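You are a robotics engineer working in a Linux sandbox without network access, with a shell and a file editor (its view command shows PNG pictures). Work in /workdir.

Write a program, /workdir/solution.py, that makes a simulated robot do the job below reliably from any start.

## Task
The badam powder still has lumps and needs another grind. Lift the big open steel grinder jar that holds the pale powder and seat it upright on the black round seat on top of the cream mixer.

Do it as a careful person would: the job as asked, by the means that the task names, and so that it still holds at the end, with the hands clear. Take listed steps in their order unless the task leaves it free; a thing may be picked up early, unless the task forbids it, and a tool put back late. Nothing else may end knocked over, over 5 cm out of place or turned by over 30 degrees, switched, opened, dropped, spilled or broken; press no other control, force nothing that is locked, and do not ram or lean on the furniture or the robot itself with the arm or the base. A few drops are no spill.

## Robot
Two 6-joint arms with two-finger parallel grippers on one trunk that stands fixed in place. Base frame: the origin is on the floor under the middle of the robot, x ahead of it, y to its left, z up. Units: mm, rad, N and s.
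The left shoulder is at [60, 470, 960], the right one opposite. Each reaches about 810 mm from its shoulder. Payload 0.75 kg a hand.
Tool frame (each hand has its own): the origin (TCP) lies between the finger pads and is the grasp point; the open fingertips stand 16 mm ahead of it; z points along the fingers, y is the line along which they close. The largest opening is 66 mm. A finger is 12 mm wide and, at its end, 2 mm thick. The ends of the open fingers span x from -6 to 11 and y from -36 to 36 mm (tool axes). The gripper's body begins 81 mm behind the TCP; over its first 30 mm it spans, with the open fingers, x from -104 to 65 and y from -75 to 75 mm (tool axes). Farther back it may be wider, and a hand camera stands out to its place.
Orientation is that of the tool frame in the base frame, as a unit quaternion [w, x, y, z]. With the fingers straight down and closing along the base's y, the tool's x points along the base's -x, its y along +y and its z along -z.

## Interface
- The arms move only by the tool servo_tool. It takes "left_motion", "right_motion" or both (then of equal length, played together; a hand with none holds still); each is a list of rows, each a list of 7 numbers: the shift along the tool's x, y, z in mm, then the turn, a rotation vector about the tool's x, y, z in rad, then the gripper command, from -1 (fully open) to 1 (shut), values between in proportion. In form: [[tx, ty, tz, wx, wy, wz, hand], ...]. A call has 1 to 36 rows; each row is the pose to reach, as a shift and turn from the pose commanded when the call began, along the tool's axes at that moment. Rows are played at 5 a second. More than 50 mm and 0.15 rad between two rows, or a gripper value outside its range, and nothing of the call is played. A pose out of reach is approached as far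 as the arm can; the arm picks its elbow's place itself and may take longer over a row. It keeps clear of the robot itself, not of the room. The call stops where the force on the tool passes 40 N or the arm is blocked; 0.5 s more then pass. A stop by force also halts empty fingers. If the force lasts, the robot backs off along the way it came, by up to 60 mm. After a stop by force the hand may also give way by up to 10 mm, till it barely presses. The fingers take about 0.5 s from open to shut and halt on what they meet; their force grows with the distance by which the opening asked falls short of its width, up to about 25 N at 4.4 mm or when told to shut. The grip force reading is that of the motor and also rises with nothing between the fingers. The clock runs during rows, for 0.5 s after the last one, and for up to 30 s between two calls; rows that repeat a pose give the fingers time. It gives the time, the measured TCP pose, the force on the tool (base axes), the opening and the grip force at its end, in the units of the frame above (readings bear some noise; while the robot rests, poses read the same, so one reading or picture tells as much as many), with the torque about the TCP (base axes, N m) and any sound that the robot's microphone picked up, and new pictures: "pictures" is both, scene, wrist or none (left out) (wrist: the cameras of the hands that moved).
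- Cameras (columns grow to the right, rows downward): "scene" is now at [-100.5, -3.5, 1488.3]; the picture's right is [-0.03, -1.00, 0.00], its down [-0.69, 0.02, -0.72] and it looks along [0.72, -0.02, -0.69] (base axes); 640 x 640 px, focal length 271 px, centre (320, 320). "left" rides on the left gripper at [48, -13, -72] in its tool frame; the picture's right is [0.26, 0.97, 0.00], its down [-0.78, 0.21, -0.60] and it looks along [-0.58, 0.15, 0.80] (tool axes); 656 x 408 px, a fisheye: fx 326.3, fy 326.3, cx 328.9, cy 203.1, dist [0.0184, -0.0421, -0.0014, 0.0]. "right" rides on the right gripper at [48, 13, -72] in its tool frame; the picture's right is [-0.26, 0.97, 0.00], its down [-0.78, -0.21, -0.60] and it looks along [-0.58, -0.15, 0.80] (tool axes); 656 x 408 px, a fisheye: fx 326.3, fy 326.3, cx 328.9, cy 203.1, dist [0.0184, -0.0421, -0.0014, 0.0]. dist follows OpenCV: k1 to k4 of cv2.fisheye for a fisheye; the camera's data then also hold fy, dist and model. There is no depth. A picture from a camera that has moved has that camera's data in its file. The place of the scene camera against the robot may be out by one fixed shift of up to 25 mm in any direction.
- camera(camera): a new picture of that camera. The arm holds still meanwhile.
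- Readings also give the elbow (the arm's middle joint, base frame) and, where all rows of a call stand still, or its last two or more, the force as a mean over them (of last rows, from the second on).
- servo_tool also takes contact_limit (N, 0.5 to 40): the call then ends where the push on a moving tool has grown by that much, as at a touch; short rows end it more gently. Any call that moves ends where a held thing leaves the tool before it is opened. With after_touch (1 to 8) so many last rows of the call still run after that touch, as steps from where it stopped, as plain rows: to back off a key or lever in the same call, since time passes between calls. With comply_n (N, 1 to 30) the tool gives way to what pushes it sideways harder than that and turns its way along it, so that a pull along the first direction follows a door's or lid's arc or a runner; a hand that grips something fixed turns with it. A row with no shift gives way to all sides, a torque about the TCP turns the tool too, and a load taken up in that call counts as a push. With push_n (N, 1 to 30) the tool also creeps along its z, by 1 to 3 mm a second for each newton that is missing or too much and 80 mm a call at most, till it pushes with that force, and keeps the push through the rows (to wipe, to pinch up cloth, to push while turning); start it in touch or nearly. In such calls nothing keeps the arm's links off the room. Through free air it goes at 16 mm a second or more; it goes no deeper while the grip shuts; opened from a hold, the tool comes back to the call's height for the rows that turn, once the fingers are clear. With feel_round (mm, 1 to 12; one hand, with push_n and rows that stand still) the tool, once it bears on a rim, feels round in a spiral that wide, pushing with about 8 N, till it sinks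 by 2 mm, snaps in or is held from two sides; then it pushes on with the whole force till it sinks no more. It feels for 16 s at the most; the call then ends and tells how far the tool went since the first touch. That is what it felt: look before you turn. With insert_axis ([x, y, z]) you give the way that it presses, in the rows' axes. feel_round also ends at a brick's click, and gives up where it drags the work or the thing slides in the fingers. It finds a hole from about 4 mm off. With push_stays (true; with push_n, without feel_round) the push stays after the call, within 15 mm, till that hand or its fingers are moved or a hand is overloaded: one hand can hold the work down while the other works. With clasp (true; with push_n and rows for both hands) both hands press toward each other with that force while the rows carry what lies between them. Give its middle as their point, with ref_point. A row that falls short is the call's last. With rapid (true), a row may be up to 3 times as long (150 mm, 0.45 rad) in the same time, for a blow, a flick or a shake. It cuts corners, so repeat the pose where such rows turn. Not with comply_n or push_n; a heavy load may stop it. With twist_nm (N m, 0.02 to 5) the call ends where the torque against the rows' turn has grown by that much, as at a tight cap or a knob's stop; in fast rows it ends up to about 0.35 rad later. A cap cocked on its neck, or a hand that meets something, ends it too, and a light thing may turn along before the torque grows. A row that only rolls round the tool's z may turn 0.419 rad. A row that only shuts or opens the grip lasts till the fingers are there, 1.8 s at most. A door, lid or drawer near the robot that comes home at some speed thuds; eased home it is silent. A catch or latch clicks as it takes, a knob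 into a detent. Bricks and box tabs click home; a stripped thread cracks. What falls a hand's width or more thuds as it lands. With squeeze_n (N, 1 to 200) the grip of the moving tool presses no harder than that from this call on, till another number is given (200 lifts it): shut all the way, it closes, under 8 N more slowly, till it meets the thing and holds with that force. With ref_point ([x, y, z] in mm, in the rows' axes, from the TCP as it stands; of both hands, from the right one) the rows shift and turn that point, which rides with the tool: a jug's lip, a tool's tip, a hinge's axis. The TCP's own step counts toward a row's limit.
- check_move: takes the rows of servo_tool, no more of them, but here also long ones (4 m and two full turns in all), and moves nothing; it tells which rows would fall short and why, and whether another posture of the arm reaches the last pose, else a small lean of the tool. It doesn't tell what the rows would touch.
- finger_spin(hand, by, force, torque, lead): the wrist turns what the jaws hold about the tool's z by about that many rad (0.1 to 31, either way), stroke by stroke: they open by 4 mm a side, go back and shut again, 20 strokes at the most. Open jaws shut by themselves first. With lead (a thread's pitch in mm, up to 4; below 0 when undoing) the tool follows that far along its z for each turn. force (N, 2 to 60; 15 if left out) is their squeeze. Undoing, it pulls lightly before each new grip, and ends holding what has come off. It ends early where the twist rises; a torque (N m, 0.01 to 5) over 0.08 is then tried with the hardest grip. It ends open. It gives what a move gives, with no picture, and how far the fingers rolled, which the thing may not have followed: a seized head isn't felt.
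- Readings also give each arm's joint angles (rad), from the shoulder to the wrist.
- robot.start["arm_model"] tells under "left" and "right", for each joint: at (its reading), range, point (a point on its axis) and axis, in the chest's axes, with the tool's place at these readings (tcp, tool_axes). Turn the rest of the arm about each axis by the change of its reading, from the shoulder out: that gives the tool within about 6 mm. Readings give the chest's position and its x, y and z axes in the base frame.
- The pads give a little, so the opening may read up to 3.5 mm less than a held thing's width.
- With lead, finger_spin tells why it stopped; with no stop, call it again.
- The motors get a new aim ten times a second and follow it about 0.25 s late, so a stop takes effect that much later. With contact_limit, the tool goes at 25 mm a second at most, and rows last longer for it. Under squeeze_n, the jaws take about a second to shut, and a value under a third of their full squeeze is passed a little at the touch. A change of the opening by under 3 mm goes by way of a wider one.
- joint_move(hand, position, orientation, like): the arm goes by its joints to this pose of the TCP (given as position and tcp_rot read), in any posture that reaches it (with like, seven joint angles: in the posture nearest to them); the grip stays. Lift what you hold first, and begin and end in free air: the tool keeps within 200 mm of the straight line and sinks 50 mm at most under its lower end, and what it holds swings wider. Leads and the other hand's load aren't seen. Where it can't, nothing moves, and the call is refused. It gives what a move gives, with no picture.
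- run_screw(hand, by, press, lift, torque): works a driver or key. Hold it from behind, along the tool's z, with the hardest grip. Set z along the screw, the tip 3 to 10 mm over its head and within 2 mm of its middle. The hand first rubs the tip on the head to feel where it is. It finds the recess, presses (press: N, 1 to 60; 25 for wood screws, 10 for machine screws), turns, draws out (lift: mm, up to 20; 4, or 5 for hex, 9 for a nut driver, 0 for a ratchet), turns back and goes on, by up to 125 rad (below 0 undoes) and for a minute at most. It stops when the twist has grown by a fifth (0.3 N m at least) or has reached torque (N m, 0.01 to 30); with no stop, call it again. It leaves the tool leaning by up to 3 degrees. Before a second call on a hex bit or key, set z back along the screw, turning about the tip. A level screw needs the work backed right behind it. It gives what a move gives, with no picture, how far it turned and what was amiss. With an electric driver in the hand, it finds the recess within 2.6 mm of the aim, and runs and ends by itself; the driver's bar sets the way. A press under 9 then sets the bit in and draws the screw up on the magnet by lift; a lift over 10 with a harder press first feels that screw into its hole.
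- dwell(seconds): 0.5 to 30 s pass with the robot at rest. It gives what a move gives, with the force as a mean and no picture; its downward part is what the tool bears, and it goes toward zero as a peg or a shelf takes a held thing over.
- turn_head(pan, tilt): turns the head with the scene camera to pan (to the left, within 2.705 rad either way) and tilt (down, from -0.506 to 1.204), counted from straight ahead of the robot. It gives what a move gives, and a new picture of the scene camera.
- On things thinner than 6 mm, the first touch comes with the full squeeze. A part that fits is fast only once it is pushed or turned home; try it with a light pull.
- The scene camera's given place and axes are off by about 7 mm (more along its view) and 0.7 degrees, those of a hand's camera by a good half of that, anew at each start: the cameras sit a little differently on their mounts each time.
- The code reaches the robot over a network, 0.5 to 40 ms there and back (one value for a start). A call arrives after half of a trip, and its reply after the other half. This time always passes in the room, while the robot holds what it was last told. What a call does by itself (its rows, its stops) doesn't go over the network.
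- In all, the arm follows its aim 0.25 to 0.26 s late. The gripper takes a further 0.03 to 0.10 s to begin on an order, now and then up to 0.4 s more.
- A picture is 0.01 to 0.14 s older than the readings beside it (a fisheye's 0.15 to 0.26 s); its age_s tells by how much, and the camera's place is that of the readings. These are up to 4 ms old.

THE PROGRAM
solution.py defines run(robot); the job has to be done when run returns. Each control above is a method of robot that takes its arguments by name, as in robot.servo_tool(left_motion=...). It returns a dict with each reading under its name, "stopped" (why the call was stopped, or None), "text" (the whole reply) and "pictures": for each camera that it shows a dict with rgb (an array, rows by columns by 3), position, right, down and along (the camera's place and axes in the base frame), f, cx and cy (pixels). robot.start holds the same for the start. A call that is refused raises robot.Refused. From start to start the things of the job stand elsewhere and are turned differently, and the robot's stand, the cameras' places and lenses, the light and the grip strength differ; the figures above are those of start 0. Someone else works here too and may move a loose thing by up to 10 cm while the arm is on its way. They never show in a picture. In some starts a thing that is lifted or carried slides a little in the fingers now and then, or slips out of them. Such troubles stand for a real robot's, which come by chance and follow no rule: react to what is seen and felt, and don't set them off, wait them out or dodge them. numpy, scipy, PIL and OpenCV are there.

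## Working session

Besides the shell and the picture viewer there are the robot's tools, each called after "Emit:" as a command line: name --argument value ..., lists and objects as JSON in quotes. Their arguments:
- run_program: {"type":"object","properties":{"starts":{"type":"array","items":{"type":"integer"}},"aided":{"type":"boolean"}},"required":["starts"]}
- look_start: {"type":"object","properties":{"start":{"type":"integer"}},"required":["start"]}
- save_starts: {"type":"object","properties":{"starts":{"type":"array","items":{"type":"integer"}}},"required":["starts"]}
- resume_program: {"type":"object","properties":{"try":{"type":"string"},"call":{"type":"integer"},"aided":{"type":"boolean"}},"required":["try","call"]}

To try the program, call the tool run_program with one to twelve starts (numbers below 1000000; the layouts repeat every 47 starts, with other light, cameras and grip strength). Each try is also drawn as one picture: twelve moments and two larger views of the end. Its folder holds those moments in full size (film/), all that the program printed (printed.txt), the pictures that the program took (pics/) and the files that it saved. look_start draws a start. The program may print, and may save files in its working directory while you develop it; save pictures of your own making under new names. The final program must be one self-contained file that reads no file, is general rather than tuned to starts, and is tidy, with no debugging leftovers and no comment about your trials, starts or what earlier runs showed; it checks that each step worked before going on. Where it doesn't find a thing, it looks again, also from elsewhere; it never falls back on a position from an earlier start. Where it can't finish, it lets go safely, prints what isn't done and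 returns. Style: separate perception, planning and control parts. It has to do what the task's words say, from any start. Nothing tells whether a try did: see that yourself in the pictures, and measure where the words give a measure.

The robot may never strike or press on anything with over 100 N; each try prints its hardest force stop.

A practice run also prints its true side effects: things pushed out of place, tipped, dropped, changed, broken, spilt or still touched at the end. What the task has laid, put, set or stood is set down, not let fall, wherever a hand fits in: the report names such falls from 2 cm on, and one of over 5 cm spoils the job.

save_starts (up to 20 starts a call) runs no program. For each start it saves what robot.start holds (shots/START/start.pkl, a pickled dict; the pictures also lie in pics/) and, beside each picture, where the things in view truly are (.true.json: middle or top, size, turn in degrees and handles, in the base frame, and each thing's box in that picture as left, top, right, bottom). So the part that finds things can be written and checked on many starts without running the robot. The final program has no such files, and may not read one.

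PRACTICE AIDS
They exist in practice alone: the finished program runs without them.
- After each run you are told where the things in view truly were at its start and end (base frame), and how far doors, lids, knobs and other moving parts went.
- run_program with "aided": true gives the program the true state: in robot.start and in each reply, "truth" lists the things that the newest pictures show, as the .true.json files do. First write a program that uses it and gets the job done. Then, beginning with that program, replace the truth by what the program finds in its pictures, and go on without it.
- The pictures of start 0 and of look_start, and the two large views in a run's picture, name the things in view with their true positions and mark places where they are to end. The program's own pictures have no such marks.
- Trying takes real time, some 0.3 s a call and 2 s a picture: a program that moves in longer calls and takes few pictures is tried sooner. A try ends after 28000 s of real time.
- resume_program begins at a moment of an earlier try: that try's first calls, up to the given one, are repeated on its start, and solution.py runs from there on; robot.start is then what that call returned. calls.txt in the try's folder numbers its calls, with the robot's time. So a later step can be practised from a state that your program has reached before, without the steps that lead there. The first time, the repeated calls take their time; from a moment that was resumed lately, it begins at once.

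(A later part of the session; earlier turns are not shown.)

Emit:
run_program --starts '[7,15,54,50,53,61,55,48]' --aided true

```text
start 7: the program ran to its end; ended at 89 s after 41 calls; force stops 0; side effects: none; picture: runs/030_start7/film.png
truly, at the start (base frame, mm): big grinder jar middle [435.0, 33.0, 833.0], turned -150.0 degrees; mixer jar seat top [530.0, 270.0, 910.0], turned 90.0 degrees; mixer seat pin middle [462.0, 270.0, 910.0], slid to -0.0 (shut 0.0, open 3.0); mixer motor coupler middle [530.0, 270.0, 932.0], turned to -0.0 degrees (shut 0.0, open 360.0); mixer grinder middle [532.0, 270.0, 847.0], turned 90.0 degrees; flour sieve middle [365.0, -235.0, 784.0], turned 90.0 degrees; mixer grinder cord middle [451.0, 518.0, 784.0]
truly, at the end (base frame, mm): big grinder jar middle [515.0, 248.0, 983.0], turned -124.0 degrees; big grinder jar lid pin middle [478.0, 196.0, 1053.0], slid to -0.0 (shut 0.0, open 3.0); steel milk jug middle [366.0, -391.0, 828.0], turned -120.0 degrees; spice pot lid middle [355.0, -560.0, 844.0], turned 90.0 degrees; flour sieve middle [365.0, -235.0, 784.0], turned 90.0 degrees; mixer grinder middle [532.0, 270.0, 847.0], turned 90.0 degrees; spice pot middle [355.0, -560.0, 804.0], turned 90.0 degrees; storage jar lid middle [360.0, -670.0, 879.0], turned 95.0 degrees; mixer grinder cord middle [451.0, 518.0, 784.0]; mixer grinder plug middle [500.0, 658.0, 930.0], turned 0.0 degrees; cardamom bowl middle [475.0, -565.0, 774.0], turned 90.0 degrees; storage jar middle [360.0, -670.0, 821.0], turned 95.0 degrees
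truly, parts that move: mixer seat pin slides from 0 (shut) to 3 (open) mm: -0 at the start, -0 to -0 on the way, -0 at the end; mixer motor coupler turns from 0 (shut) to 360 (open) degrees: -0 at the start, -0 to -0 on the way, 0 at the end; dial turns from 0 (shut) to 355 (open) degrees: 0 at the start, 0 to 0 on the way, 0 at the end; big grinder jar lid pin slides from 0 (shut) to 3 (open) mm: -0 at the start, -0 to -0 on the way, -0 at the end; socket switch turns from -9 (shut) to 9 (open) degrees: 9 at the start, 9 to 9 on the way, 9 at the end
The jar is seated on the mixer.

start 15: the program ran to its end; ended at 124 s after 58 calls; force stops 0; side effects: none; picture: runs/030_start15/film.png
truly, at the start (base frame, mm): big grinder jar middle [582.0, -147.0, 833.0], turned -123.0 degrees; mixer jar seat top [530.0, 220.0, 910.0], turned 90.0 degrees; storage jar lid middle [360.0, -720.0, 879.0], turned 95.0 degrees; mixer seat pin middle [462.0, 220.0, 910.0], slid to -0.0 (shut 0.0, open 3.0); storage jar lid middle [365.0, -850.0, 879.0], turned 105.0 degrees; spice pot lid middle [355.0, -610.0, 844.0], turned 90.0 degrees; storage jar middle [360.0, -720.0, 821.0], turned 95.0 degrees; mixer motor coupler middle [530.0, 220.0, 932.0], turned to -0.0 degrees (shut 0.0, open 360.0); spice pot middle [355.0, -610.0, 804.0], turned 90.0 degrees; storage jar middle [365.0, -850.0, 821.0], turned 105.0 degrees; mixer grinder middle [532.0, 220.0, 847.0], turned 90.0 degrees; cardamom bowl middle [475.0, -615.0, 774.0], turned 90.0 degrees; pistachio bowl middle [510.0, -720.0, 777.0], turned 90.0 degrees; steel milk jug middle [366.0, -441.0, 828.0], turned -120.0 degrees; husk bowl middle [515.0, -825.0, 774.0], turned 90.0 degrees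; almond bowl middle [585.0, -620.0, 783.0], turned 90.0 degrees
truly, at the end (base frame, mm): big grinder jar middle [528.0, 193.0, 983.0], turned -98.0 degrees; steel milk jug middle [366.0, -441.0, 828.0], turned -120.0 degrees; big grinder jar lid pin middle [517.0, 130.0, 1053.0], slid to -0.0 (shut 0.0, open 3.0); flour sieve middle [365.0, -285.0, 784.0], turned 90.0 degrees; spice pot lid middle [355.0, -610.0, 844.0], turned 90.0 degrees; mixer grinder plug middle [500.0, 608.0, 930.0], turned 0.0 degrees; mixer grinder middle [532.0, 220.0, 847.0], turned 90.0 degrees; mixer grinder cord middle [451.0, 468.0, 784.0]; spice pot middle [355.0, -610.0, 804.0], turned 90.0 degrees; storage jar lid middle [360.0, -720.0, 879.0], turned 95.0 degrees
truly, parts that move: mixer seat pin slides from 0 (shut) to 3 (open) mm: -0 at the start, -0 to -0 on the way, -0 at the end; mixer motor coupler turns from 0 (shut) to 360 (open) degrees: -0 at the start, -0 to -0 on the way, 0 at the end; socket switch turns from -9 (shut) to 9 (open) degrees: 9 at the start, 9 to 9 on the way, 9 at the end; big grinder jar lid pin slides from 0 (shut) to 3 (open) mm: -0 at the start, -0 to -0 on the way, -0 at the end; mixer speed dial turns from 0 (shut) to 120 (open) degrees: 0 at the start, 0 to 0 on the way, 0 at the end; dial turns from 0 (shut) to 355 (open) degrees: 0 at the start, 0 to 0 on the way, 0 at the end
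The jar is seated on the mixer.

start 54: the program ran to its end; ended at 105 s after 49 calls; force stops 0; side effects: none; picture: runs/030_start54/film.png
truly, at the start (base frame, mm): big grinder jar middle [435.0, 33.0, 833.0], turned -150.0 degrees; mixer jar seat top [530.0, 270.0, 910.0], turned 90.0 degrees; mixer seat pin middle [462.0, 270.0, 910.0], slid to -0.0 (shut 0.0, open 3.0); mixer motor coupler middle [530.0, 270.0, 932.0], turned to -0.0 degrees (shut 0.0, open 360.0); mixer grinder middle [532.0, 270.0, 847.0], turned 90.0 degrees; mixer grinder cord middle [451.0, 518.0, 784.0]; mixer grinder plug middle [500.0, 658.0, 930.0], turned 0.0 degrees; flour sieve middle [365.0, -235.0, 784.0], turned 90.0 degrees; socket switch middle [600.0, 660.0, 930.0], turned to 9.0 degrees (shut -9.0, open 9.0)
truly, at the end (base frame, mm): big grinder jar middle [512.0, 253.0, 983.0], turned -138.0 degrees; big grinder jar lid pin middle [463.0, 212.0, 1053.0], slid to -0.0 (shut 0.0, open 3.0); steel milk jug middle [366.0, -391.0, 828.0], turned -120.0 degrees; spice pot lid middle [355.0, -560.0, 844.0], turned 90.0 degrees; flour sieve middle [365.0, -235.0, 784.0], turned 90.0 degrees; mixer grinder middle [532.0, 270.0, 847.0], turned 90.0 degrees; spice pot middle [355.0, -560.0, 804.0], turned 90.0 degrees; storage jar lid middle [360.0, -670.0, 879.0], turned 95.0 degrees; mixer grinder cord middle [451.0, 518.0, 784.0]; mixer grinder plug middle [500.0, 658.0, 930.0], turned 0.0 degrees; cardamom bowl middle [475.0, -565.0, 774.0], turned 90.0 degrees; storage jar middle [360.0, -670.0, 821.0], turned 95.0 degrees
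truly, parts that move: mixer seat pin slides from 0 (shut) to 3 (open) mm: -0 at the start, -0 to -0 on the way, -0 at the end; mixer motor coupler turns from 0 (shut) to 360 (open) degrees: -0 at the start, -0 to -0 on the way, -0 at the end; socket switch turns from -9 (shut) to 9 (open) degrees: 9 at the start, 9 to 9 on the way, 9 at the end; dial turns from 0 (shut) to 355 (open) degrees: 0 at the start, 0 to 0 on the way, 0 at the end; big grinder jar lid pin slides from 0 (shut) to 3 (open) mm: -0 at the start, -0 to -0 on the way, -0 at the end
The jar is seated on the mixer.

start 50: the program ran to its end; ended at 85 s after 39 calls; force stops 0; side effects: none; picture: runs/030_start50/film.png
truly, at the start (base frame, mm): big grinder jar middle [419.0, -34.0, 833.0], turned -149.0 degrees; mixer jar seat top [530.0, 220.0, 910.0], turned 90.0 degrees; mixer seat pin middle [462.0, 220.0, 910.0], slid to -0.0 (shut 0.0, open 3.0); mixer motor coupler middle [530.0, 220.0, 932.0], turned to -0.0 degrees (shut 0.0, open 360.0); mixer grinder middle [532.0, 220.0, 847.0], turned 90.0 degrees; flour sieve middle [365.0, -285.0, 784.0], turned 90.0 degrees
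truly, at the end (base frame, mm): big grinder jar middle [509.0, 202.0, 983.0], turned -142.0 degrees; mixer jar seat top [530.0, 220.0, 910.0], turned 90.0 degrees; big grinder jar lid pin middle [458.0, 164.0, 1053.0], slid to -0.0 (shut 0.0, open 3.0); mixer seat pin middle [462.0, 220.0, 907.0], slid to 3.0 (shut 0.0, open 3.0); steel milk jug middle [366.0, -441.0, 828.0], turned -120.0 degrees; mixer motor coupler middle [530.0, 220.0, 932.0], turned to 0.0 degrees (shut 0.0, open 360.0); flour sieve middle [365.0, -285.0, 784.0], turned 90.0 degrees; spice pot lid middle [355.0, -610.0, 844.0], turned 90.0 degrees; mixer grinder plug middle [500.0, 608.0, 930.0], turned 0.0 degrees; mixer grinder middle [532.0, 220.0, 847.0], turned 90.0 degrees; mixer grinder cord middle [451.0, 468.0, 784.0]; spice pot middle [355.0, -610.0, 804.0], turned 90.0 degrees; storage jar lid middle [360.0, -720.0, 879.0], turned 95.0 degrees; socket switch middle [600.0, 610.0, 930.0], turned to 9.0 degrees (shut -9.0, open 9.0)
truly, parts that move: mixer seat pin slides from 0 (shut) to 3 (open) mm: -0 at the start, -0 to 3 on the way, 3 at the end; mixer motor coupler turns from 0 (shut) to 360 (open) degrees: -0 at the start, -0 to -0 on the way, 0 at the end; socket switch turns from -9 (shut) to 9 (open) degrees: 9 at the start, 9 to 9 on the way, 9 at the end; big grinder jar lid pin slides from 0 (shut) to 3 (open) mm: -0 at the start, -0 to -0 on the way, -0 at the end; dial turns from 0 (shut) to 355 (open) degrees: 0 at the start, 0 to 0 on the way, 0 at the end
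The jar is seated on the mixer.

start 53: the program ran to its end; ended at 82 s after 37 calls; force stops 0; side effects: none; picture: runs/030_start53/film.png
truly, at the start (base frame, mm): big grinder jar middle [496.0, 38.0, 833.0], turned 58.0 degrees; mixer jar seat top [580.0, 270.0, 910.0], turned 90.0 degrees; mixer seat pin middle [512.0, 270.0, 910.0], slid to -0.0 (shut 0.0, open 3.0); mixer motor coupler middle [580.0, 270.0, 932.0], turned to -0.0 degrees (shut 0.0, open 360.0); mixer grinder middle [582.0, 270.0, 847.0], turned 90.0 degrees; mixer grinder cord middle [501.0, 518.0, 784.0]; mixer grinder plug middle [550.0, 658.0, 930.0], turned 0.0 degrees; flour sieve middle [415.0, -235.0, 784.0], turned 90.0 degrees
truly, at the end (base frame, mm): big grinder jar middle [582.0, 298.0, 983.0], turned 88.0 degrees; big grinder jar lid pin middle [585.0, 362.0, 1053.0], slid to -0.0 (shut 0.0, open 3.0); steel milk jug middle [416.0, -391.0, 828.0], turned -120.0 degrees; spice pot lid middle [405.0, -560.0, 844.0], turned 90.0 degrees; flour sieve middle [415.0, -235.0, 784.0], turned 90.0 degrees; spice pot middle [405.0, -560.0, 804.0], turned 90.0 degrees; mixer grinder middle [582.0, 270.0, 847.0], turned 90.0 degrees; storage jar lid middle [410.0, -670.0, 879.0], turned 95.0 degrees; mixer grinder cord middle [501.0, 518.0, 784.0]; mixer grinder plug middle [550.0, 658.0, 930.0], turned 0.0 degrees
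truly, parts that move: mixer seat pin slides from 0 (shut) to 3 (open) mm: -0 at the start, -0 to -0 on the way, -0 at the end; mixer motor coupler turns from 0 (shut) to 360 (open) degrees: -0 at the start, -0 to -0 on the way, -0 at the end; big grinder jar lid pin slides from 0 (shut) to 3 (open) mm: -0 at the start, -0 to -0 on the way, -0 at the end; dial turns from 0 (shut) to 355 (open) degrees: 0 at the start, 0 to 0 on the way, 0 at the end; socket switch turns from -9 (shut) to 9 (open) degrees: 9 at the start, 9 to 9 on the way, 9 at the end
The jar is seated on the mixer.

start 61: the program ran to its end; ended at 163 s after 73 calls; force stops 0; side effects: none; picture: runs/030_start61/film.png
truly, at the start (base frame, mm): big grinder jar middle [518.0, -6.0, 833.0], turned 85.0 degrees; mixer jar seat top [580.0, 220.0, 910.0], turned 90.0 degrees; mixer seat pin middle [512.0, 220.0, 910.0], slid to -0.0 (shut 0.0, open 3.0); mixer motor coupler middle [580.0, 220.0, 932.0], turned to -0.0 degrees (shut 0.0, open 360.0); mixer grinder middle [582.0, 220.0, 847.0], turned 90.0 degrees; flour sieve middle [415.0, -285.0, 784.0], turned 90.0 degrees
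truly, at the end (base frame, mm): big grinder jar middle [574.0, 248.0, 983.0], turned 104.0 degrees; big grinder jar lid pin middle [561.0, 310.0, 1053.0], slid to -0.0 (shut 0.0, open 3.0); mixer seat pin middle [512.0, 220.0, 907.0], slid to 3.0 (shut 0.0, open 3.0); steel milk jug middle [416.0, -441.0, 828.0], turned -120.0 degrees; flour sieve middle [415.0, -285.0, 784.0], turned 90.0 degrees; spice pot lid middle [405.0, -610.0, 844.0], turned 90.0 degrees; mixer grinder plug middle [550.0, 608.0, 930.0], turned 0.0 degrees; mixer grinder cord middle [501.0, 469.0, 784.0]; mixer grinder middle [582.0, 220.0, 847.0], turned 90.0 degrees; spice pot middle [405.0, -610.0, 804.0], turned 90.0 degrees
truly, parts that move: mixer seat pin slides from 0 (shut) to 3 (open) mm: -0 at the start, -0 to 3 on the way, 3 at the end; mixer motor coupler turns from 0 (shut) to 360 (open) degrees: -0 at the start, -0 to -0 on the way, 0 at the end; big grinder jar lid pin slides from 0 (shut) to 3 (open) mm: -0 at the start, -0 to -0 on the way, -0 at the end; dial turns from 0 (shut) to 355 (open) degrees: 0 at the start, 0 to 0 on the way, 0 at the end; socket switch turns from -9 (shut) to 9 (open) degrees: 9 at the start, 9 to 9 on the way, 9 at the end
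Starting over: the jar slid in the fingers.
The jar is seated on the mixer.

start 55: the program ran to its end; ended at 117 s after 52 calls; force stops 0; side effects: none; picture: runs/030_start55/film.png
truly, at the start (base frame, mm): big grinder jar middle [616.0, -100.0, 833.0], turned -136.0 degrees; mixer jar seat top [530.0, 270.0, 910.0], turned 90.0 degrees; storage jar lid middle [360.0, -670.0, 879.0], turned 95.0 degrees; storage jar lid middle [365.0, -800.0, 879.0], turned 105.0 degrees; spice pot lid middle [355.0, -560.0, 844.0], turned 90.0 degrees; storage jar middle [360.0, -670.0, 821.0], turned 95.0 degrees; mixer seat pin middle [462.0, 270.0, 910.0], slid to -0.0 (shut 0.0, open 3.0); storage jar middle [365.0, -800.0, 821.0], turned 105.0 degrees; mixer motor coupler middle [530.0, 270.0, 932.0], turned to -0.0 degrees (shut 0.0, open 360.0); spice pot middle [355.0, -560.0, 804.0], turned 90.0 degrees; pistachio bowl middle [510.0, -670.0, 777.0], turned 90.0 degrees; cardamom bowl middle [475.0, -565.0, 774.0], turned 90.0 degrees; husk bowl middle [515.0, -775.0, 774.0], turned 90.0 degrees; mixer grinder middle [532.0, 270.0, 847.0], turned 90.0 degrees; steel milk jug middle [366.0, -391.0, 828.0], turned -120.0 degrees; almond bowl middle [585.0, -570.0, 783.0], turned 90.0 degrees
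truly, at the end (base frame, mm): big grinder jar middle [524.0, 246.0, 983.0], turned -106.0 degrees; big grinder jar lid pin middle [505.0, 185.0, 1053.0], slid to -0.0 (shut 0.0, open 3.0); mixer seat pin middle [462.0, 270.0, 907.0], slid to 3.0 (shut 0.0, open 3.0); steel milk jug middle [366.0, -391.0, 828.0], turned -120.0 degrees; mixer motor coupler middle [530.0, 270.0, 932.0], turned to -0.0 degrees (shut 0.0, open 360.0); spice pot lid middle [355.0, -560.0, 844.0], turned 90.0 degrees; flour sieve middle [365.0, -235.0, 784.0], turned 90.0 degrees; mixer grinder middle [532.0, 270.0, 847.0], turned 90.0 degrees; spice pot middle [355.0, -560.0, 804.0], turned 90.0 degrees; mixer grinder cord middle [451.0, 518.0, 784.0]; storage jar lid middle [360.0, -670.0, 879.0], turned 95.0 degrees; mixer grinder plug middle [500.0, 658.0, 930.0], turned 0.0 degrees; cardamom bowl middle [475.0, -565.0, 774.0], turned 90.0 degrees; storage jar middle [360.0, -670.0, 821.0], turned 95.0 degrees
truly, parts that move: mixer seat pin slides from 0 (shut) to 3 (open) mm: -0 at the start, -0 to 3 on the way, 3 at the end; mixer motor coupler turns from 0 (shut) to 360 (open) degrees: -0 at the start, -0 to -0 on the way, -0 at the end; big grinder jar lid pin slides from 0 (shut) to 3 (open) mm: -0 at the start, -0 to -0 on the way, -0 at the end; mixer speed dial turns from 0 (shut) to 120 (open) degrees: 0 at the start, 0 to 0 on the way, 0 at the end; dial turns from 0 (shut) to 355 (open) degrees: 0 at the start, 0 to 0 on the way, 0 at the end; socket switch turns from -9 (shut) to 9 (open) degrees: 9 at the start, 9 to 9 on the way, 9 at the end
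The jar is seated on the mixer.

start 48: the program ran to its end; ended at 115 s after 51 calls; force stops 0; side effects: none; picture: runs/030_start48/film.png
truly, at the start (base frame, mm): big grinder jar middle [534.0, 33.0, 833.0], turned 135.0 degrees; mixer jar seat top [580.0, 270.0, 910.0], turned 90.0 degrees; spice pot lid middle [405.0, -560.0, 844.0], turned 90.0 degrees; storage jar lid middle [410.0, -670.0, 879.0], turned 95.0 degrees; steel milk jug middle [416.0, -391.0, 828.0], turned -120.0 degrees; spice pot middle [405.0, -560.0, 804.0], turned 90.0 degrees; mixer motor coupler middle [580.0, 270.0, 932.0], turned to -0.0 degrees (shut 0.0, open 360.0); storage jar middle [410.0, -670.0, 821.0], turned 95.0 degrees; storage jar lid middle [415.0, -800.0, 879.0], turned 105.0 degrees
truly, at the end (base frame, mm): big grinder jar middle [555.0, 263.0, 983.0], turned -169.0 degrees; big grinder jar lid pin middle [492.0, 254.0, 1053.0], slid to -0.0 (shut 0.0, open 3.0); mixer seat pin middle [512.0, 270.0, 907.0], slid to 3.0 (shut 0.0, open 3.0); steel milk jug middle [416.0, -391.0, 828.0], turned -120.0 degrees; spice pot lid middle [405.0, -560.0, 844.0], turned 90.0 degrees; flour sieve middle [415.0, -235.0, 784.0], turned 90.0 degrees; spice pot middle [405.0, -560.0, 804.0], turned 90.0 degrees; mixer grinder middle [582.0, 270.0, 847.0], turned 90.0 degrees; storage jar lid middle [410.0, -670.0, 879.0], turned 95.0 degrees; mixer grinder cord middle [501.0, 518.0, 784.0]; mixer grinder plug middle [550.0, 658.0, 930.0], turned 0.0 degrees; storage jar middle [410.0, -670.0, 821.0], turned 95.0 degrees
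truly, parts that move: mixer motor coupler turns from 0 (shut) to 360 (open) degrees: -0 at the start, -0 to -0 on the way, -0 at the end; mixer speed dial turns from 0 (shut) to 120 (open) degrees: 0 at the start, 0 to 0 on the way, 0 at the end; mixer seat pin slides from 0 (shut) to 3 (open) mm: -0 at the start, -0 to 3 on the way, 3 at the end; big grinder jar lid pin slides from 0 (shut) to 3 (open) mm: -0 at the start, -0 to -0 on the way, -0 at the end; socket switch turns from -9 (shut) to 9 (open) degrees: 9 at the start, 9 to 9 on the way, 9 at the end; dial turns from 0 (shut) to 355 (open) degrees: 0 at the start, 0 to 0 on the way, 0 at the end
The jar is seated on the mixer.
```

```bash
cd /workdir && cat build.sh && wc -l src/* && ls runs | tail -20
```

```text
#!/bin/bash
cd /workdir/src
if [ "$1" = final ]; then cat p0_base.py p1a_core.py p1b_models.py p2_plan.py p3_control.py p4_job.py | grep -v -E '^\s*(DBG\.update|NOTE\()' > ../solution.py
else cat p0_base.py p1a_core.py p1b_models.py p2_plan.py p3_control.py p4_job.py p5_debug.py > ../solution.py; fi
python -m py_compile ../solution.py
   89 src/aided_job.py
   90 src/p0_base.py
  149 src/p1a_core.py
  188 src/p1b_models.py
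  239 src/p2_plan.py
  172 src/p3_control.py
  355 src/p4_job.py
  267 src/p4_job.v1
   49 src/p5_debug.py
 1598 total
028_start12
028_start13
028_start18
028_start19
028_start4
028_start7
028_start9
029_start0
029_start11
029_start15
029_start16
029_start7
030_start15
030_start48
030_start50
030_start53
030_start54
030_start55
030_start61
030_start7
```

```bash
cd /workdir && cat src/p0_base.py src/p1a_core.py src/p1b_models.py
```

```text
"""Seat the big open grinder jar on the mixer.

The jar is pinched by its rim. It is about as heavy as a hand can bear, so it is first slid over the
table to where the left arm is strong enough, then lifted, lined up with the seat by eye and lowered.
Units are mm, N and degrees, except for joint angles and rotation vectors (rad).
"""
from collections import namedtuple

import cv2
import numpy as np
from scipy import ndimage
from scipy.spatial.transform import Rotation

# ======================================================================================================
# Shapes and geometry
# ======================================================================================================

TABLE_Z, TABLE_APRON = 760.0, 15.0
RIM_RADIUS, RIM_BEAD, RIM_HEIGHT, FOOT_RADIUS = 65.0, 1.7, 144.5, 70.0
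HANDLE_REACH, HANDLE_HALF_WIDTH = 123.0, 10.0
SKIRT_PROFILE = np.array([[67.7, -0.3], [68.7, 10.0], [64.2, 25.0], [60.6, 42.0], [57.9, 66.0], [56.2, 76.8]])
JAR_WEIGHT = 8.3

MIXER_HALF_WIDTH, MIXER_CORNER, MIXER_SQUARENESS = 96.0, 45.0, 3.5
MIXER_PROFILE = np.array([[94.8, -119.9], [95.0, -115.0], [93.5, -75.0], [89.7, -35.0], [80.3, -2.0]])
SEAT_HEIGHT, BOSS_HEIGHT = 150.0, 23.0
RIM_Z, SEAT_Z = TABLE_Z + RIM_HEIGHT, TABLE_Z + SEAT_HEIGHT
UP = np.array([0.0, 0.0, 1.0])

Body = namedtuple("Body", "origin axes")
Jar = namedtuple("Jar", "xy handle")
Mixer = namedtuple("Mixer", "xy yaw")


class Trouble(Exception):
    """A step did not work."""


def heading(degrees):
    a = np.radians(degrees)
    return np.stack([np.cos(a), np.sin(a), np.zeros_like(a)], -1)


def bearing(v):
    return np.degrees(np.arctan2(v[..., 1], v[..., 0]))


def wrap(degrees):
    return (degrees + 180.0) % 360.0 - 180.0


def norm(v):
    return np.linalg.norm(v, axis=-1)


def at_height(xy, z):
    return np.array([xy[0], xy[1], z], float)


def turn(rotvec):
    return Rotation.from_rotvec(rotvec).as_matrix()


def yawed(degrees):
    return turn(UP * np.radians(degrees))


def rotvec_of(matrix):
    return Rotation.from_matrix(matrix).as_rotvec()


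def righting(axis):
    """The smallest turn that brings an axis upright, as a rotation vector."""
    across = np.cross(axis, UP)
    return across * np.arctan2(norm(across), axis[2]) / (norm(across) + 1e-12)


def tilt_of(body):
    return np.degrees(norm(righting(body.axes[:, 2])))


def orthonormal(matrix):
    u, _, v = np.linalg.svd(matrix)
    return u @ v


def tool_axes(toward, lean):
    """Fingers leaning from straight down toward a heading, closing level across it."""
    return yawed(toward) @ turn([0.0, -np.radians(lean), 0.0]) @ np.diag([-1.0, 1.0, -1.0])


# ======================================================================================================
# Perception
# ======================================================================================================

Edges = namedtuple("Edges", "points along brighter")    # model contour, its tangents, its bright side
Survey = namedtuple("Survey", "jar_xy jar_from_mixer mixer_yaw front_room handle_evidence")

# Where the open fingers may show in the left camera's picture; the right camera's is its mirror image.
OPEN_FINGERS = ([(0, 135), (232, 98), (236, 150), (165, 290), (115, 408), (0, 408)],
                [(408, 172), (432, 146), (560, 245), (656, 262), (656, 408), (430, 408)])


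class View:
    """One picture and the camera that took it."""

    def __init__(self, picture, hand=None):
        self.rgb = np.sqrt(np.asarray(picture["rgb"], np.float32)[..., :3] / 255.0)
        red, green, blue = cv2.split(cv2.GaussianBlur(self.rgb, (0, 0), 1.0))
        self.redness = (red - green) / (red + green + blue + 0.05)
        self.position = np.array(picture["position"], float)
        self.axes = orthonormal(np.array([picture["right"], picture["down"], picture["along"]], float).T)
        self.focal, self.centre = picture["f"], np.array([picture["cx"], picture["cy"]])
        self.distortion = picture.get("dist")
        self.grey = cv2.GaussianBlur(self.rgb.mean(-1), (0, 0), 0.7)
        self.grey /= np.percentile(self.grey, 95)
        self.usable = np.zeros(self.grey.shape, np.float32)
        self.usable[2:-2, 2:-2] = 1.0
        if hand:
            rows, columns = np.indices(self.grey.shape)
            self.usable[np.hypot(columns - self.centre[0], rows - self.centre[1]) > 0.97 * self.focal] = 0.0
            for outline in np.array(OPEN_FINGERS, np.int32):
                if hand == "right":
                    outline[:, 0] = self.grey.shape[1] - outline[:, 0]
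                cv2.fillPoly(self.usable, [outline], 0.0)

    def anchor(self, seen, known):
        """Correct the camera's pose so that a body seen in one pose is in its known one."""
        rotation = known.axes @ seen.axes.T
        self.position, self.axes = known.origin + rotation @ (self.position - seen.origin), rotation @ self.axes
        return self

    def project(self, points):
        local = (points - self.position) @ self.axes
        if self.distortion is None:
            return self.centre + self.focal * local[..., :2] / np.maximum(local[..., 2:], 1.0)
        radius = norm(local[..., :2]) + 1e-9
        angle = np.arctan2(radius, local[..., 2])
        angle = angle * (1.0 + sum(k * angle ** (2 * i + 2) for i, k in enumerate(self.distortion)))
        return self.centre + self.focal * local[..., :2] * (angle / radius)[..., None]

    @staticmethod
    def sample(image, pixels):
        return ndimage.map_coordinates(image, [pixels[..., 1], pixels[..., 0]], order=1, cval=0.0)

    def trace(self, edges):
        """The pixels of a contour and its normals in the picture, toward the bright side."""
        pixels = self.project(edges.points)
        tangents = self.project(edges.points + 0.2 * edges.along) - pixels
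        normals = tangents[..., ::-1] * [1.0, -1.0] / (norm(tangents)[..., None] + 1e-9)
        side = np.sum(normals * (self.project(edges.points + 0.2 * edges.brighter) - pixels), -1)
        return pixels, normals * np.sign(side)[..., None]

    def find_edges(self, pixels, normals, reach):
        """How far along each normal the best step from dark to bright lies, and how strong it is."""
        offsets = np.arange(-reach - 1.5, reach + 1.6, 0.5)
        probes = pixels[:, None] + offsets[:, None] * normals[:, None]
        profile = self.sample(self.grey, probes)
        steps = (profile[:, 4:] - profile[:, :-4]) * self.sample(self.usable, probes)[:, 2:-2]
        offsets = offsets[2:-2]
        best = 1 + np.argmax((steps * np.exp(-0.4 * (offsets / reach) ** 2))[:, 1:-1], 1)
        before, peak, after = (steps[np.arange(len(best)), best + k] for k in (-1, 0, 1))
        nudge = np.clip(0.5 * (before - after) / np.minimum(before - 2.0 * peak + after, -1e-6), -1.0, 1.0)
        return offsets[best] + 0.5 * nudge, np.where(peak >= np.maximum(before, after) - 0.01, peak, 0.0)


def join(*contours):
    return Edges(*(np.concatenate(parts) for parts in zip(*contours)))


def placed(body, edges):
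    return Edges(body.origin + edges.points @ body.axes.T, edges.along @ body.axes.T, edges.brighter @ body.axes.T)


def eye_in(body, view):
    return (view.position - body.origin) @ body.axes


def moved(body, change):
    return Body(body.origin + change[:3], turn(change[3:]) @ body.axes)


def shift_search(view, outline, body, reach, keep=3):
    """Slide a body's outline over the picture; returns the best placings."""
    pixels, normals = view.trace(placed(body, outline(eye_in(body, view))))
    smooth = cv2.GaussianBlur(view.grey, (0, 0), 2.0)
    slopes = [np.gradient(smooth, axis=axis) * view.usable for axis in (1, 0)]
    steps = np.arange(-reach, reach + 1, 2.0)
    shifts = np.stack(np.meshgrid(steps, steps), -1)
    probes = pixels + shifts[:, :, None]
    slope = sum(view.sample(image, probes) * normals[:, k] for k, image in enumerate(slopes))
    score = np.clip(slope, -0.01, 0.03).mean(-1)
    peaks = np.argwhere(score == ndimage.maximum_filter(score, 5))
    middle = body.origin + outline(eye_in(body, view)).points.mean(0) @ body.axes.T
    gain = (view.project(middle + np.eye(3)) - view.project(middle)).T
    return [Body(body.origin + np.linalg.pinv(gain) @ shifts[tuple(peak)], body.axes)
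            for peak in sorted(peaks, key=lambda peak: -score[tuple(peak)])[:keep]]


def fit_body(views, outline, body, prior, spread, reaches, weakest=0.04):
    """Move a body till its outline lies on the pictures' edges. The prior is where it is expected, give or
    take the spread (3 shifts in mm, 3 turns in degrees). Returns the body and the share of the outline met."""
    firmness = np.diag(1.0 / np.r_[spread[:3], np.radians(spread[3:])] ** 2)
    nudges = np.diag([0.2] * 3 + [0.002] * 3)
    for reach in reaches:
        gains, misses, weights, seen = [], [], [], []
        for view in views:
            edges = outline(eye_in(body, view))
            pixels, normals = view.trace(placed(body, edges))
            miss, strength = view.find_edges(pixels, normals, reach)
            gains.append(np.stack([np.sum((view.project(placed(moved(body, d), edges).points) - pixels) * normals, -1)
                                   / d.sum() for d in nudges], -1))
            misses.append(miss)
            weights.append(np.clip(strength / weakest - 1.0, 0.0, 1.0))
            seen.append(view.sample(view.usable, pixels) > 0.5)
        gains, misses, weights, seen = (np.concatenate(parts) for parts in (gains, misses, weights, seen))
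        to_prior = np.r_[prior.origin - body.origin, rotvec_of(prior.axes @ body.axes.T)]
        change, scale = np.zeros(6), max(0.5, reach / 4.0)
        for _ in range(6):
            trust = weights / (1.0 + ((misses - gains @ change) / scale) ** 2) ** 2 / (2.0 * scale) ** 2
            change = np.linalg.solve((gains.T * trust) @ gains + firmness, (gains.T * trust) @ misses + firmness @ to_prior)
        body = moved(body, change)
    met = (weights > 0.0) & (np.abs(misses - gains @ change) < 1.2)
    return body, met.sum() / max(seen.sum(), 0.4 * len(seen))



def best_fit(views, outline, expected, spread, reach, least_met, name):
    """Search up to reach pixels round an expected pose, and nearer and farther, for the pose in which most
    of the outline is met."""
    sight = expected.origin - views[0].position
    seeds = [seed for farther in (0.0, -0.05, 0.05, -0.1, 0.1, -0.16, 0.16)
             for seed in shift_search(views[0], outline, Body(expected.origin + farther * sight, expected.axes), reach)]
    body, met = max((fit_body(views, outline, seed, expected, spread, (10, 7, 5, 3, 2, 2)) for seed in seeds),
                    key=lambda fit: fit[1] - 0.02 * norm((fit[0].origin - expected.origin) / spread[:3]) ** 2)
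    DBG.update(met=met)
    if met < least_met:
        raise Trouble("%s is not seen where it should be" % name)
    return body


def ring(radius, z, angles):
    """Points of a level circle, with its tangents and outward directions."""
    out = heading(angles)
    return radius * out + z * UP, np.cross(UP, out), out


def squircle(half_width, z, angles):
    """The same for a level cut through the mixer, a square with rounded corners."""
    unit = heading(angles)
    unit /= (np.abs(unit) ** MIXER_SQUARENESS).sum(-1, keepdims=True) ** (1.0 / MIXER_SQUARENESS)
    out = np.sign(unit) * np.abs(unit) ** (MIXER_SQUARENESS - 1.0)
    out /= norm(out)[:, None]
    return half_width * unit + z * UP, np.cross(UP, out), out


def facing(eye, points, normals):
    return np.sum((eye - points) * normals, -1) / norm(eye - points)


def wall_levels(profile, count):
    """Radius, height and inward slope along a profile's wall, without its two ends."""
    radii, heights = profile[1:-1].T
    z = np.linspace(heights[0], heights[-1], count)
    slopes = np.interp(z, (heights[1:] + heights[:-1]) / 2.0, -np.diff(radii) / np.diff(heights))
    return zip(np.interp(z, heights, radii), z, slopes)


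def mixer_outline(eye):
    """From the middle of the seat: the cream body's edges to its teal foot and black top, and its flanks."""
    contours = []
    for level, brighter in ((MIXER_PROFILE[0], UP), (MIXER_PROFILE[-1], -UP)):
        points, along, out = squircle(*level, np.arange(0.0, 360.0, 4.0))
        near = facing(eye, points, out) > 0.2
        contours.append(Edges(points[near], along[near], np.tile(brighter, (near.sum(), 1))))
    for half_width, z, slope in wall_levels(MIXER_PROFILE, 14):
        points, _, out = squircle(half_width, z, np.arange(0.0, 360.0, 0.5))
        front = facing(eye, points, out + slope * UP) > 0.0
        flank = front != np.roll(front, 1)
        contours.append(Edges(points[flank], UP - slope * out[flank], -out[flank]))
    return join(*contours)


def skirt_outline(eye):
    """From the middle of the jar's foot: the dark skirt's lower edge, upper edge and flanks."""
    contours = []
    for level, brighter in ((SKIRT_PROFILE[0], -UP), (SKIRT_PROFILE[-1], UP)):
        points, along, _ = ring(*level, bearing(eye) + np.arange(-72.0, 73.0, 4.0))
        contours.append(Edges(points, along, np.tile(brighter, (len(points), 1))))
    for radius, z, slope in wall_levels(SKIRT_PROFILE, 16):
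        aside = np.degrees(np.arccos(np.clip((radius - slope * (eye[2] - z)) / norm(eye[:2]), -1.0, 1.0)))
        points, _, out = ring(radius, z, bearing(eye) + np.array([-aside, aside]))
        contours.append(Edges(points, UP - slope * out, out))
    return join(*contours)


def rim_outline(eye):
    """From the middle of the jar's mouth: the outer edge of its bright rolled rim."""
    points, along, out = ring(RIM_RADIUS - RIM_BEAD, -RIM_BEAD, np.arange(0.0, 360.0, 3.0))
    across = np.cross(along, eye - points)
    across *= (np.sign(np.sum(across * out, -1)) / norm(across))[:, None]
    return Edges(points + RIM_BEAD * across, along, -across)


def disc(radius, z):
    return np.concatenate([ring(radius * share, z, np.arange(0.0, 360.0, 30.0))[0] for share in (0.4, 0.75, 1.0)])


def table_grid():
    xs, ys = np.meshgrid(np.arange(240.0, 850.0, 6.0), np.arange(-450.0, 480.0, 6.0))
    return np.stack([xs.ravel(), ys.ravel(), np.zeros(xs.size)], -1)


def shades(view, places, points, spun=False):
    """The brightness at points round each place; spun points have their x toward the camera."""
    if spun:
        toward = heading(bearing(view.position - places))[:, None]
        points = points[:, :1] * toward + points[:, 1:2] * np.cross(UP, toward) + points[:, 2:] * UP
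    return view.sample(view.grey, view.project(places[:, None] + points))


def along_sight(view, point, z):
    """Where the line of sight to a point crosses a known height."""
    return (view.position + (point - view.position) * (z - view.position[2]) / (point[2] - view.position[2]))[:2]


def best_places(places, score, count=3):
    """The places of the highest scores, well apart."""
    for _ in range(count):
        place = places[np.argmax(score)]
        yield place, score.max()
        score = np.where(norm(places - place) > 40.0, score, -np.inf)


def spot_rim(view):
    """Search the table for a pale, open mouth above a dark skirt."""
    places = table_grid() + TABLE_Z * UP
    skirt = np.concatenate([ring(*level, np.arange(-60.0, 61.0, 15.0))[0] for level in SKIRT_PROFILE[1:-1]])
    scores = (np.minimum(shades(view, places, disc(50.0, RIM_HEIGHT)), 0.9).mean(1)
              - 0.5 * shades(view, places, ring(80.0, RIM_HEIGHT, np.arange(0.0, 360.0, 15.0))[0]).mean(1)
              - np.median(shades(view, places, skirt, spun=True), 1))
    for place, score in best_places(places, scores):
        guess = Body(place + RIM_HEIGHT * UP, np.eye(3))
        rim, met = fit_body([view], rim_outline, guess, guess, (25, 25, 25, 1, 1, 1), (4, 3, 2, 2))
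        DBG.update(score=score, met=met)
        if score > 0.28 and met > 0.55:
            return rim
    raise Trouble("the jar is not in sight")


def spot_mixer(view):
    """Search the table for a cream body between a black top and a dark foot."""
    places, front = table_grid() + SEAT_Z * UP, np.arange(-45.0, 46.0, 15.0)
    wall = np.concatenate([ring(100.0, z, front)[0] for z in (-30.0, -65.0, -100.0)])
    scores = (np.minimum(shades(view, places, wall, spun=True), 0.9).mean(1)
              - shades(view, places, disc(75.0, 0.0)).mean(1)
              - 0.5 * shades(view, places, ring(105.0, -140.0, front)[0], spun=True).mean(1))
    guesses = [Body(place, yawed(yaw)) for place, _ in best_places(places, scores, 4) for yaw in (0.0, -30.0, 30.0)]
    body, met = max((fit_body([view], mixer_outline, guess, guess, (30, 30, 30, 1, 1, 20), (6, 4, 3, 2, 2))
                     for guess in guesses), key=lambda fit: fit[1])
    DBG.update(mscore=scores.max(), mmet=met)
    if met < 0.55:
        raise Trouble("the mixer is not in sight")
    return body


def front_room(view, mixer):
    """How far the red-brown table reaches from the mixer's middle toward the robot."""
    room, aside = np.meshgrid(np.arange(120.0, 420.0, 3.0), np.arange(-330.0, 60.0, 10.0))
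    pixels = view.project(mixer.origin - np.stack([room, -aside, np.full(room.shape, SEAT_HEIGHT)], -1))
    wood = np.median(view.sample(view.redness, pixels), 0)
    return room[0, np.argmax(np.cumsum(wood - 0.5 * np.median(wood[:25])))] - TABLE_APRON


def handle_evidence(view, rim):
    """For each heading, how much the picture shows a black handle there. What the jar hides, or what lies
    in front of its dark skirt, tells nothing."""
    bars = np.array([[r, 0.0, -8.0] for r in range(72, 114, 4)]
                    + [[r, 0.0, z] for r in (66.0, 112.0) for z in range(-50, -10, 8)])
    points = np.einsum("aij,pj->api", turn(np.radians(np.arange(360.0))[:, None] * UP), bars)
    sight = eye_in(rim, view) - points

    def crosses_jar(heights):
        crossings = [points + sight * (z - points[..., 2:]) / sight[..., 2:] for z in heights]
        return np.any([(norm(at[..., :2]) < RIM_RADIUS - 2.0) & ((z > points[..., 2]) | (z < -70.0))
                       for z, at in zip(heights, crossings)], 0)

    def look(image, local):
        return view.sample(image, view.project(rim.origin + local @ rim.axes.T))

    around = ring(170.0, -RIM_HEIGHT, np.arange(0.0, 360.0, 3.0))[0]
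    wood = max(np.percentile(look(view.redness, around)[look(view.usable, around) > 0.5], 75), 0.005)
    black = np.clip(1.3 - 1.3 * look(view.redness, points) / wood, 0.0, 1.0) * (look(view.grey, points) < 0.62)
    telling = ~crosses_jar(np.arange(0.0, -RIM_HEIGHT, -12.0)) & (look(view.usable, points) > 0.5)
    return ndimage.gaussian_filter1d((telling * (black - 0.5)).mean(1), 2.0, mode="wrap")


def survey_table(view):
    """What the head camera tells. It is trusted for the jar's place against the mixer, less for their own."""
    mixer, rim = spot_mixer(view), spot_rim(view)
    jar_from_mixer = along_sight(view, rim.origin, mixer.origin[2] + RIM_Z - SEAT_Z) - mixer.origin[:2]
    return Survey(along_sight(view, rim.origin, RIM_Z), jar_from_mixer, bearing(mixer.axes[:, 0]),
                  front_room(view, mixer), handle_evidence(view, rim))


def handle_heading(evidence):
    """The best heading, or None while another is nearly as likely."""
    best = int(np.argmax(evidence))
    rival = evidence[np.abs(wrap(np.arange(360.0) - best)) > 30.0].max()
    DBG.update(hbest=evidence[best], hrival=rival)
    return wrap(float(best)) if evidence[best] > max(rival, 0.05) + 0.1 else None


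def find_rim(view, xy, reach):
    """The rim of the standing jar in a hand's picture."""
    return best_fit([view], rim_outline, Body(at_height(xy, RIM_Z), np.eye(3)), (30, 30, 15, 4, 4, 1), reach,
                    0.5, "the jar's rim")


def find_seat(view, mixer):
    return best_fit([view], mixer_outline, Body(at_height(mixer.xy, SEAT_Z), yawed(mixer.yaw)),
                    (30, 30, 25, 4, 4, 4), 50, 0.6, "the mixer")


def find_foot(views, expected, reach, leeway):
    """The jar's foot and axis, from its skirt in pictures from the side."""
    return best_fit(views, skirt_outline, expected, (leeway, leeway, 20, 8, 8, 1), reach, 0.4, "the jar's skirt")
```

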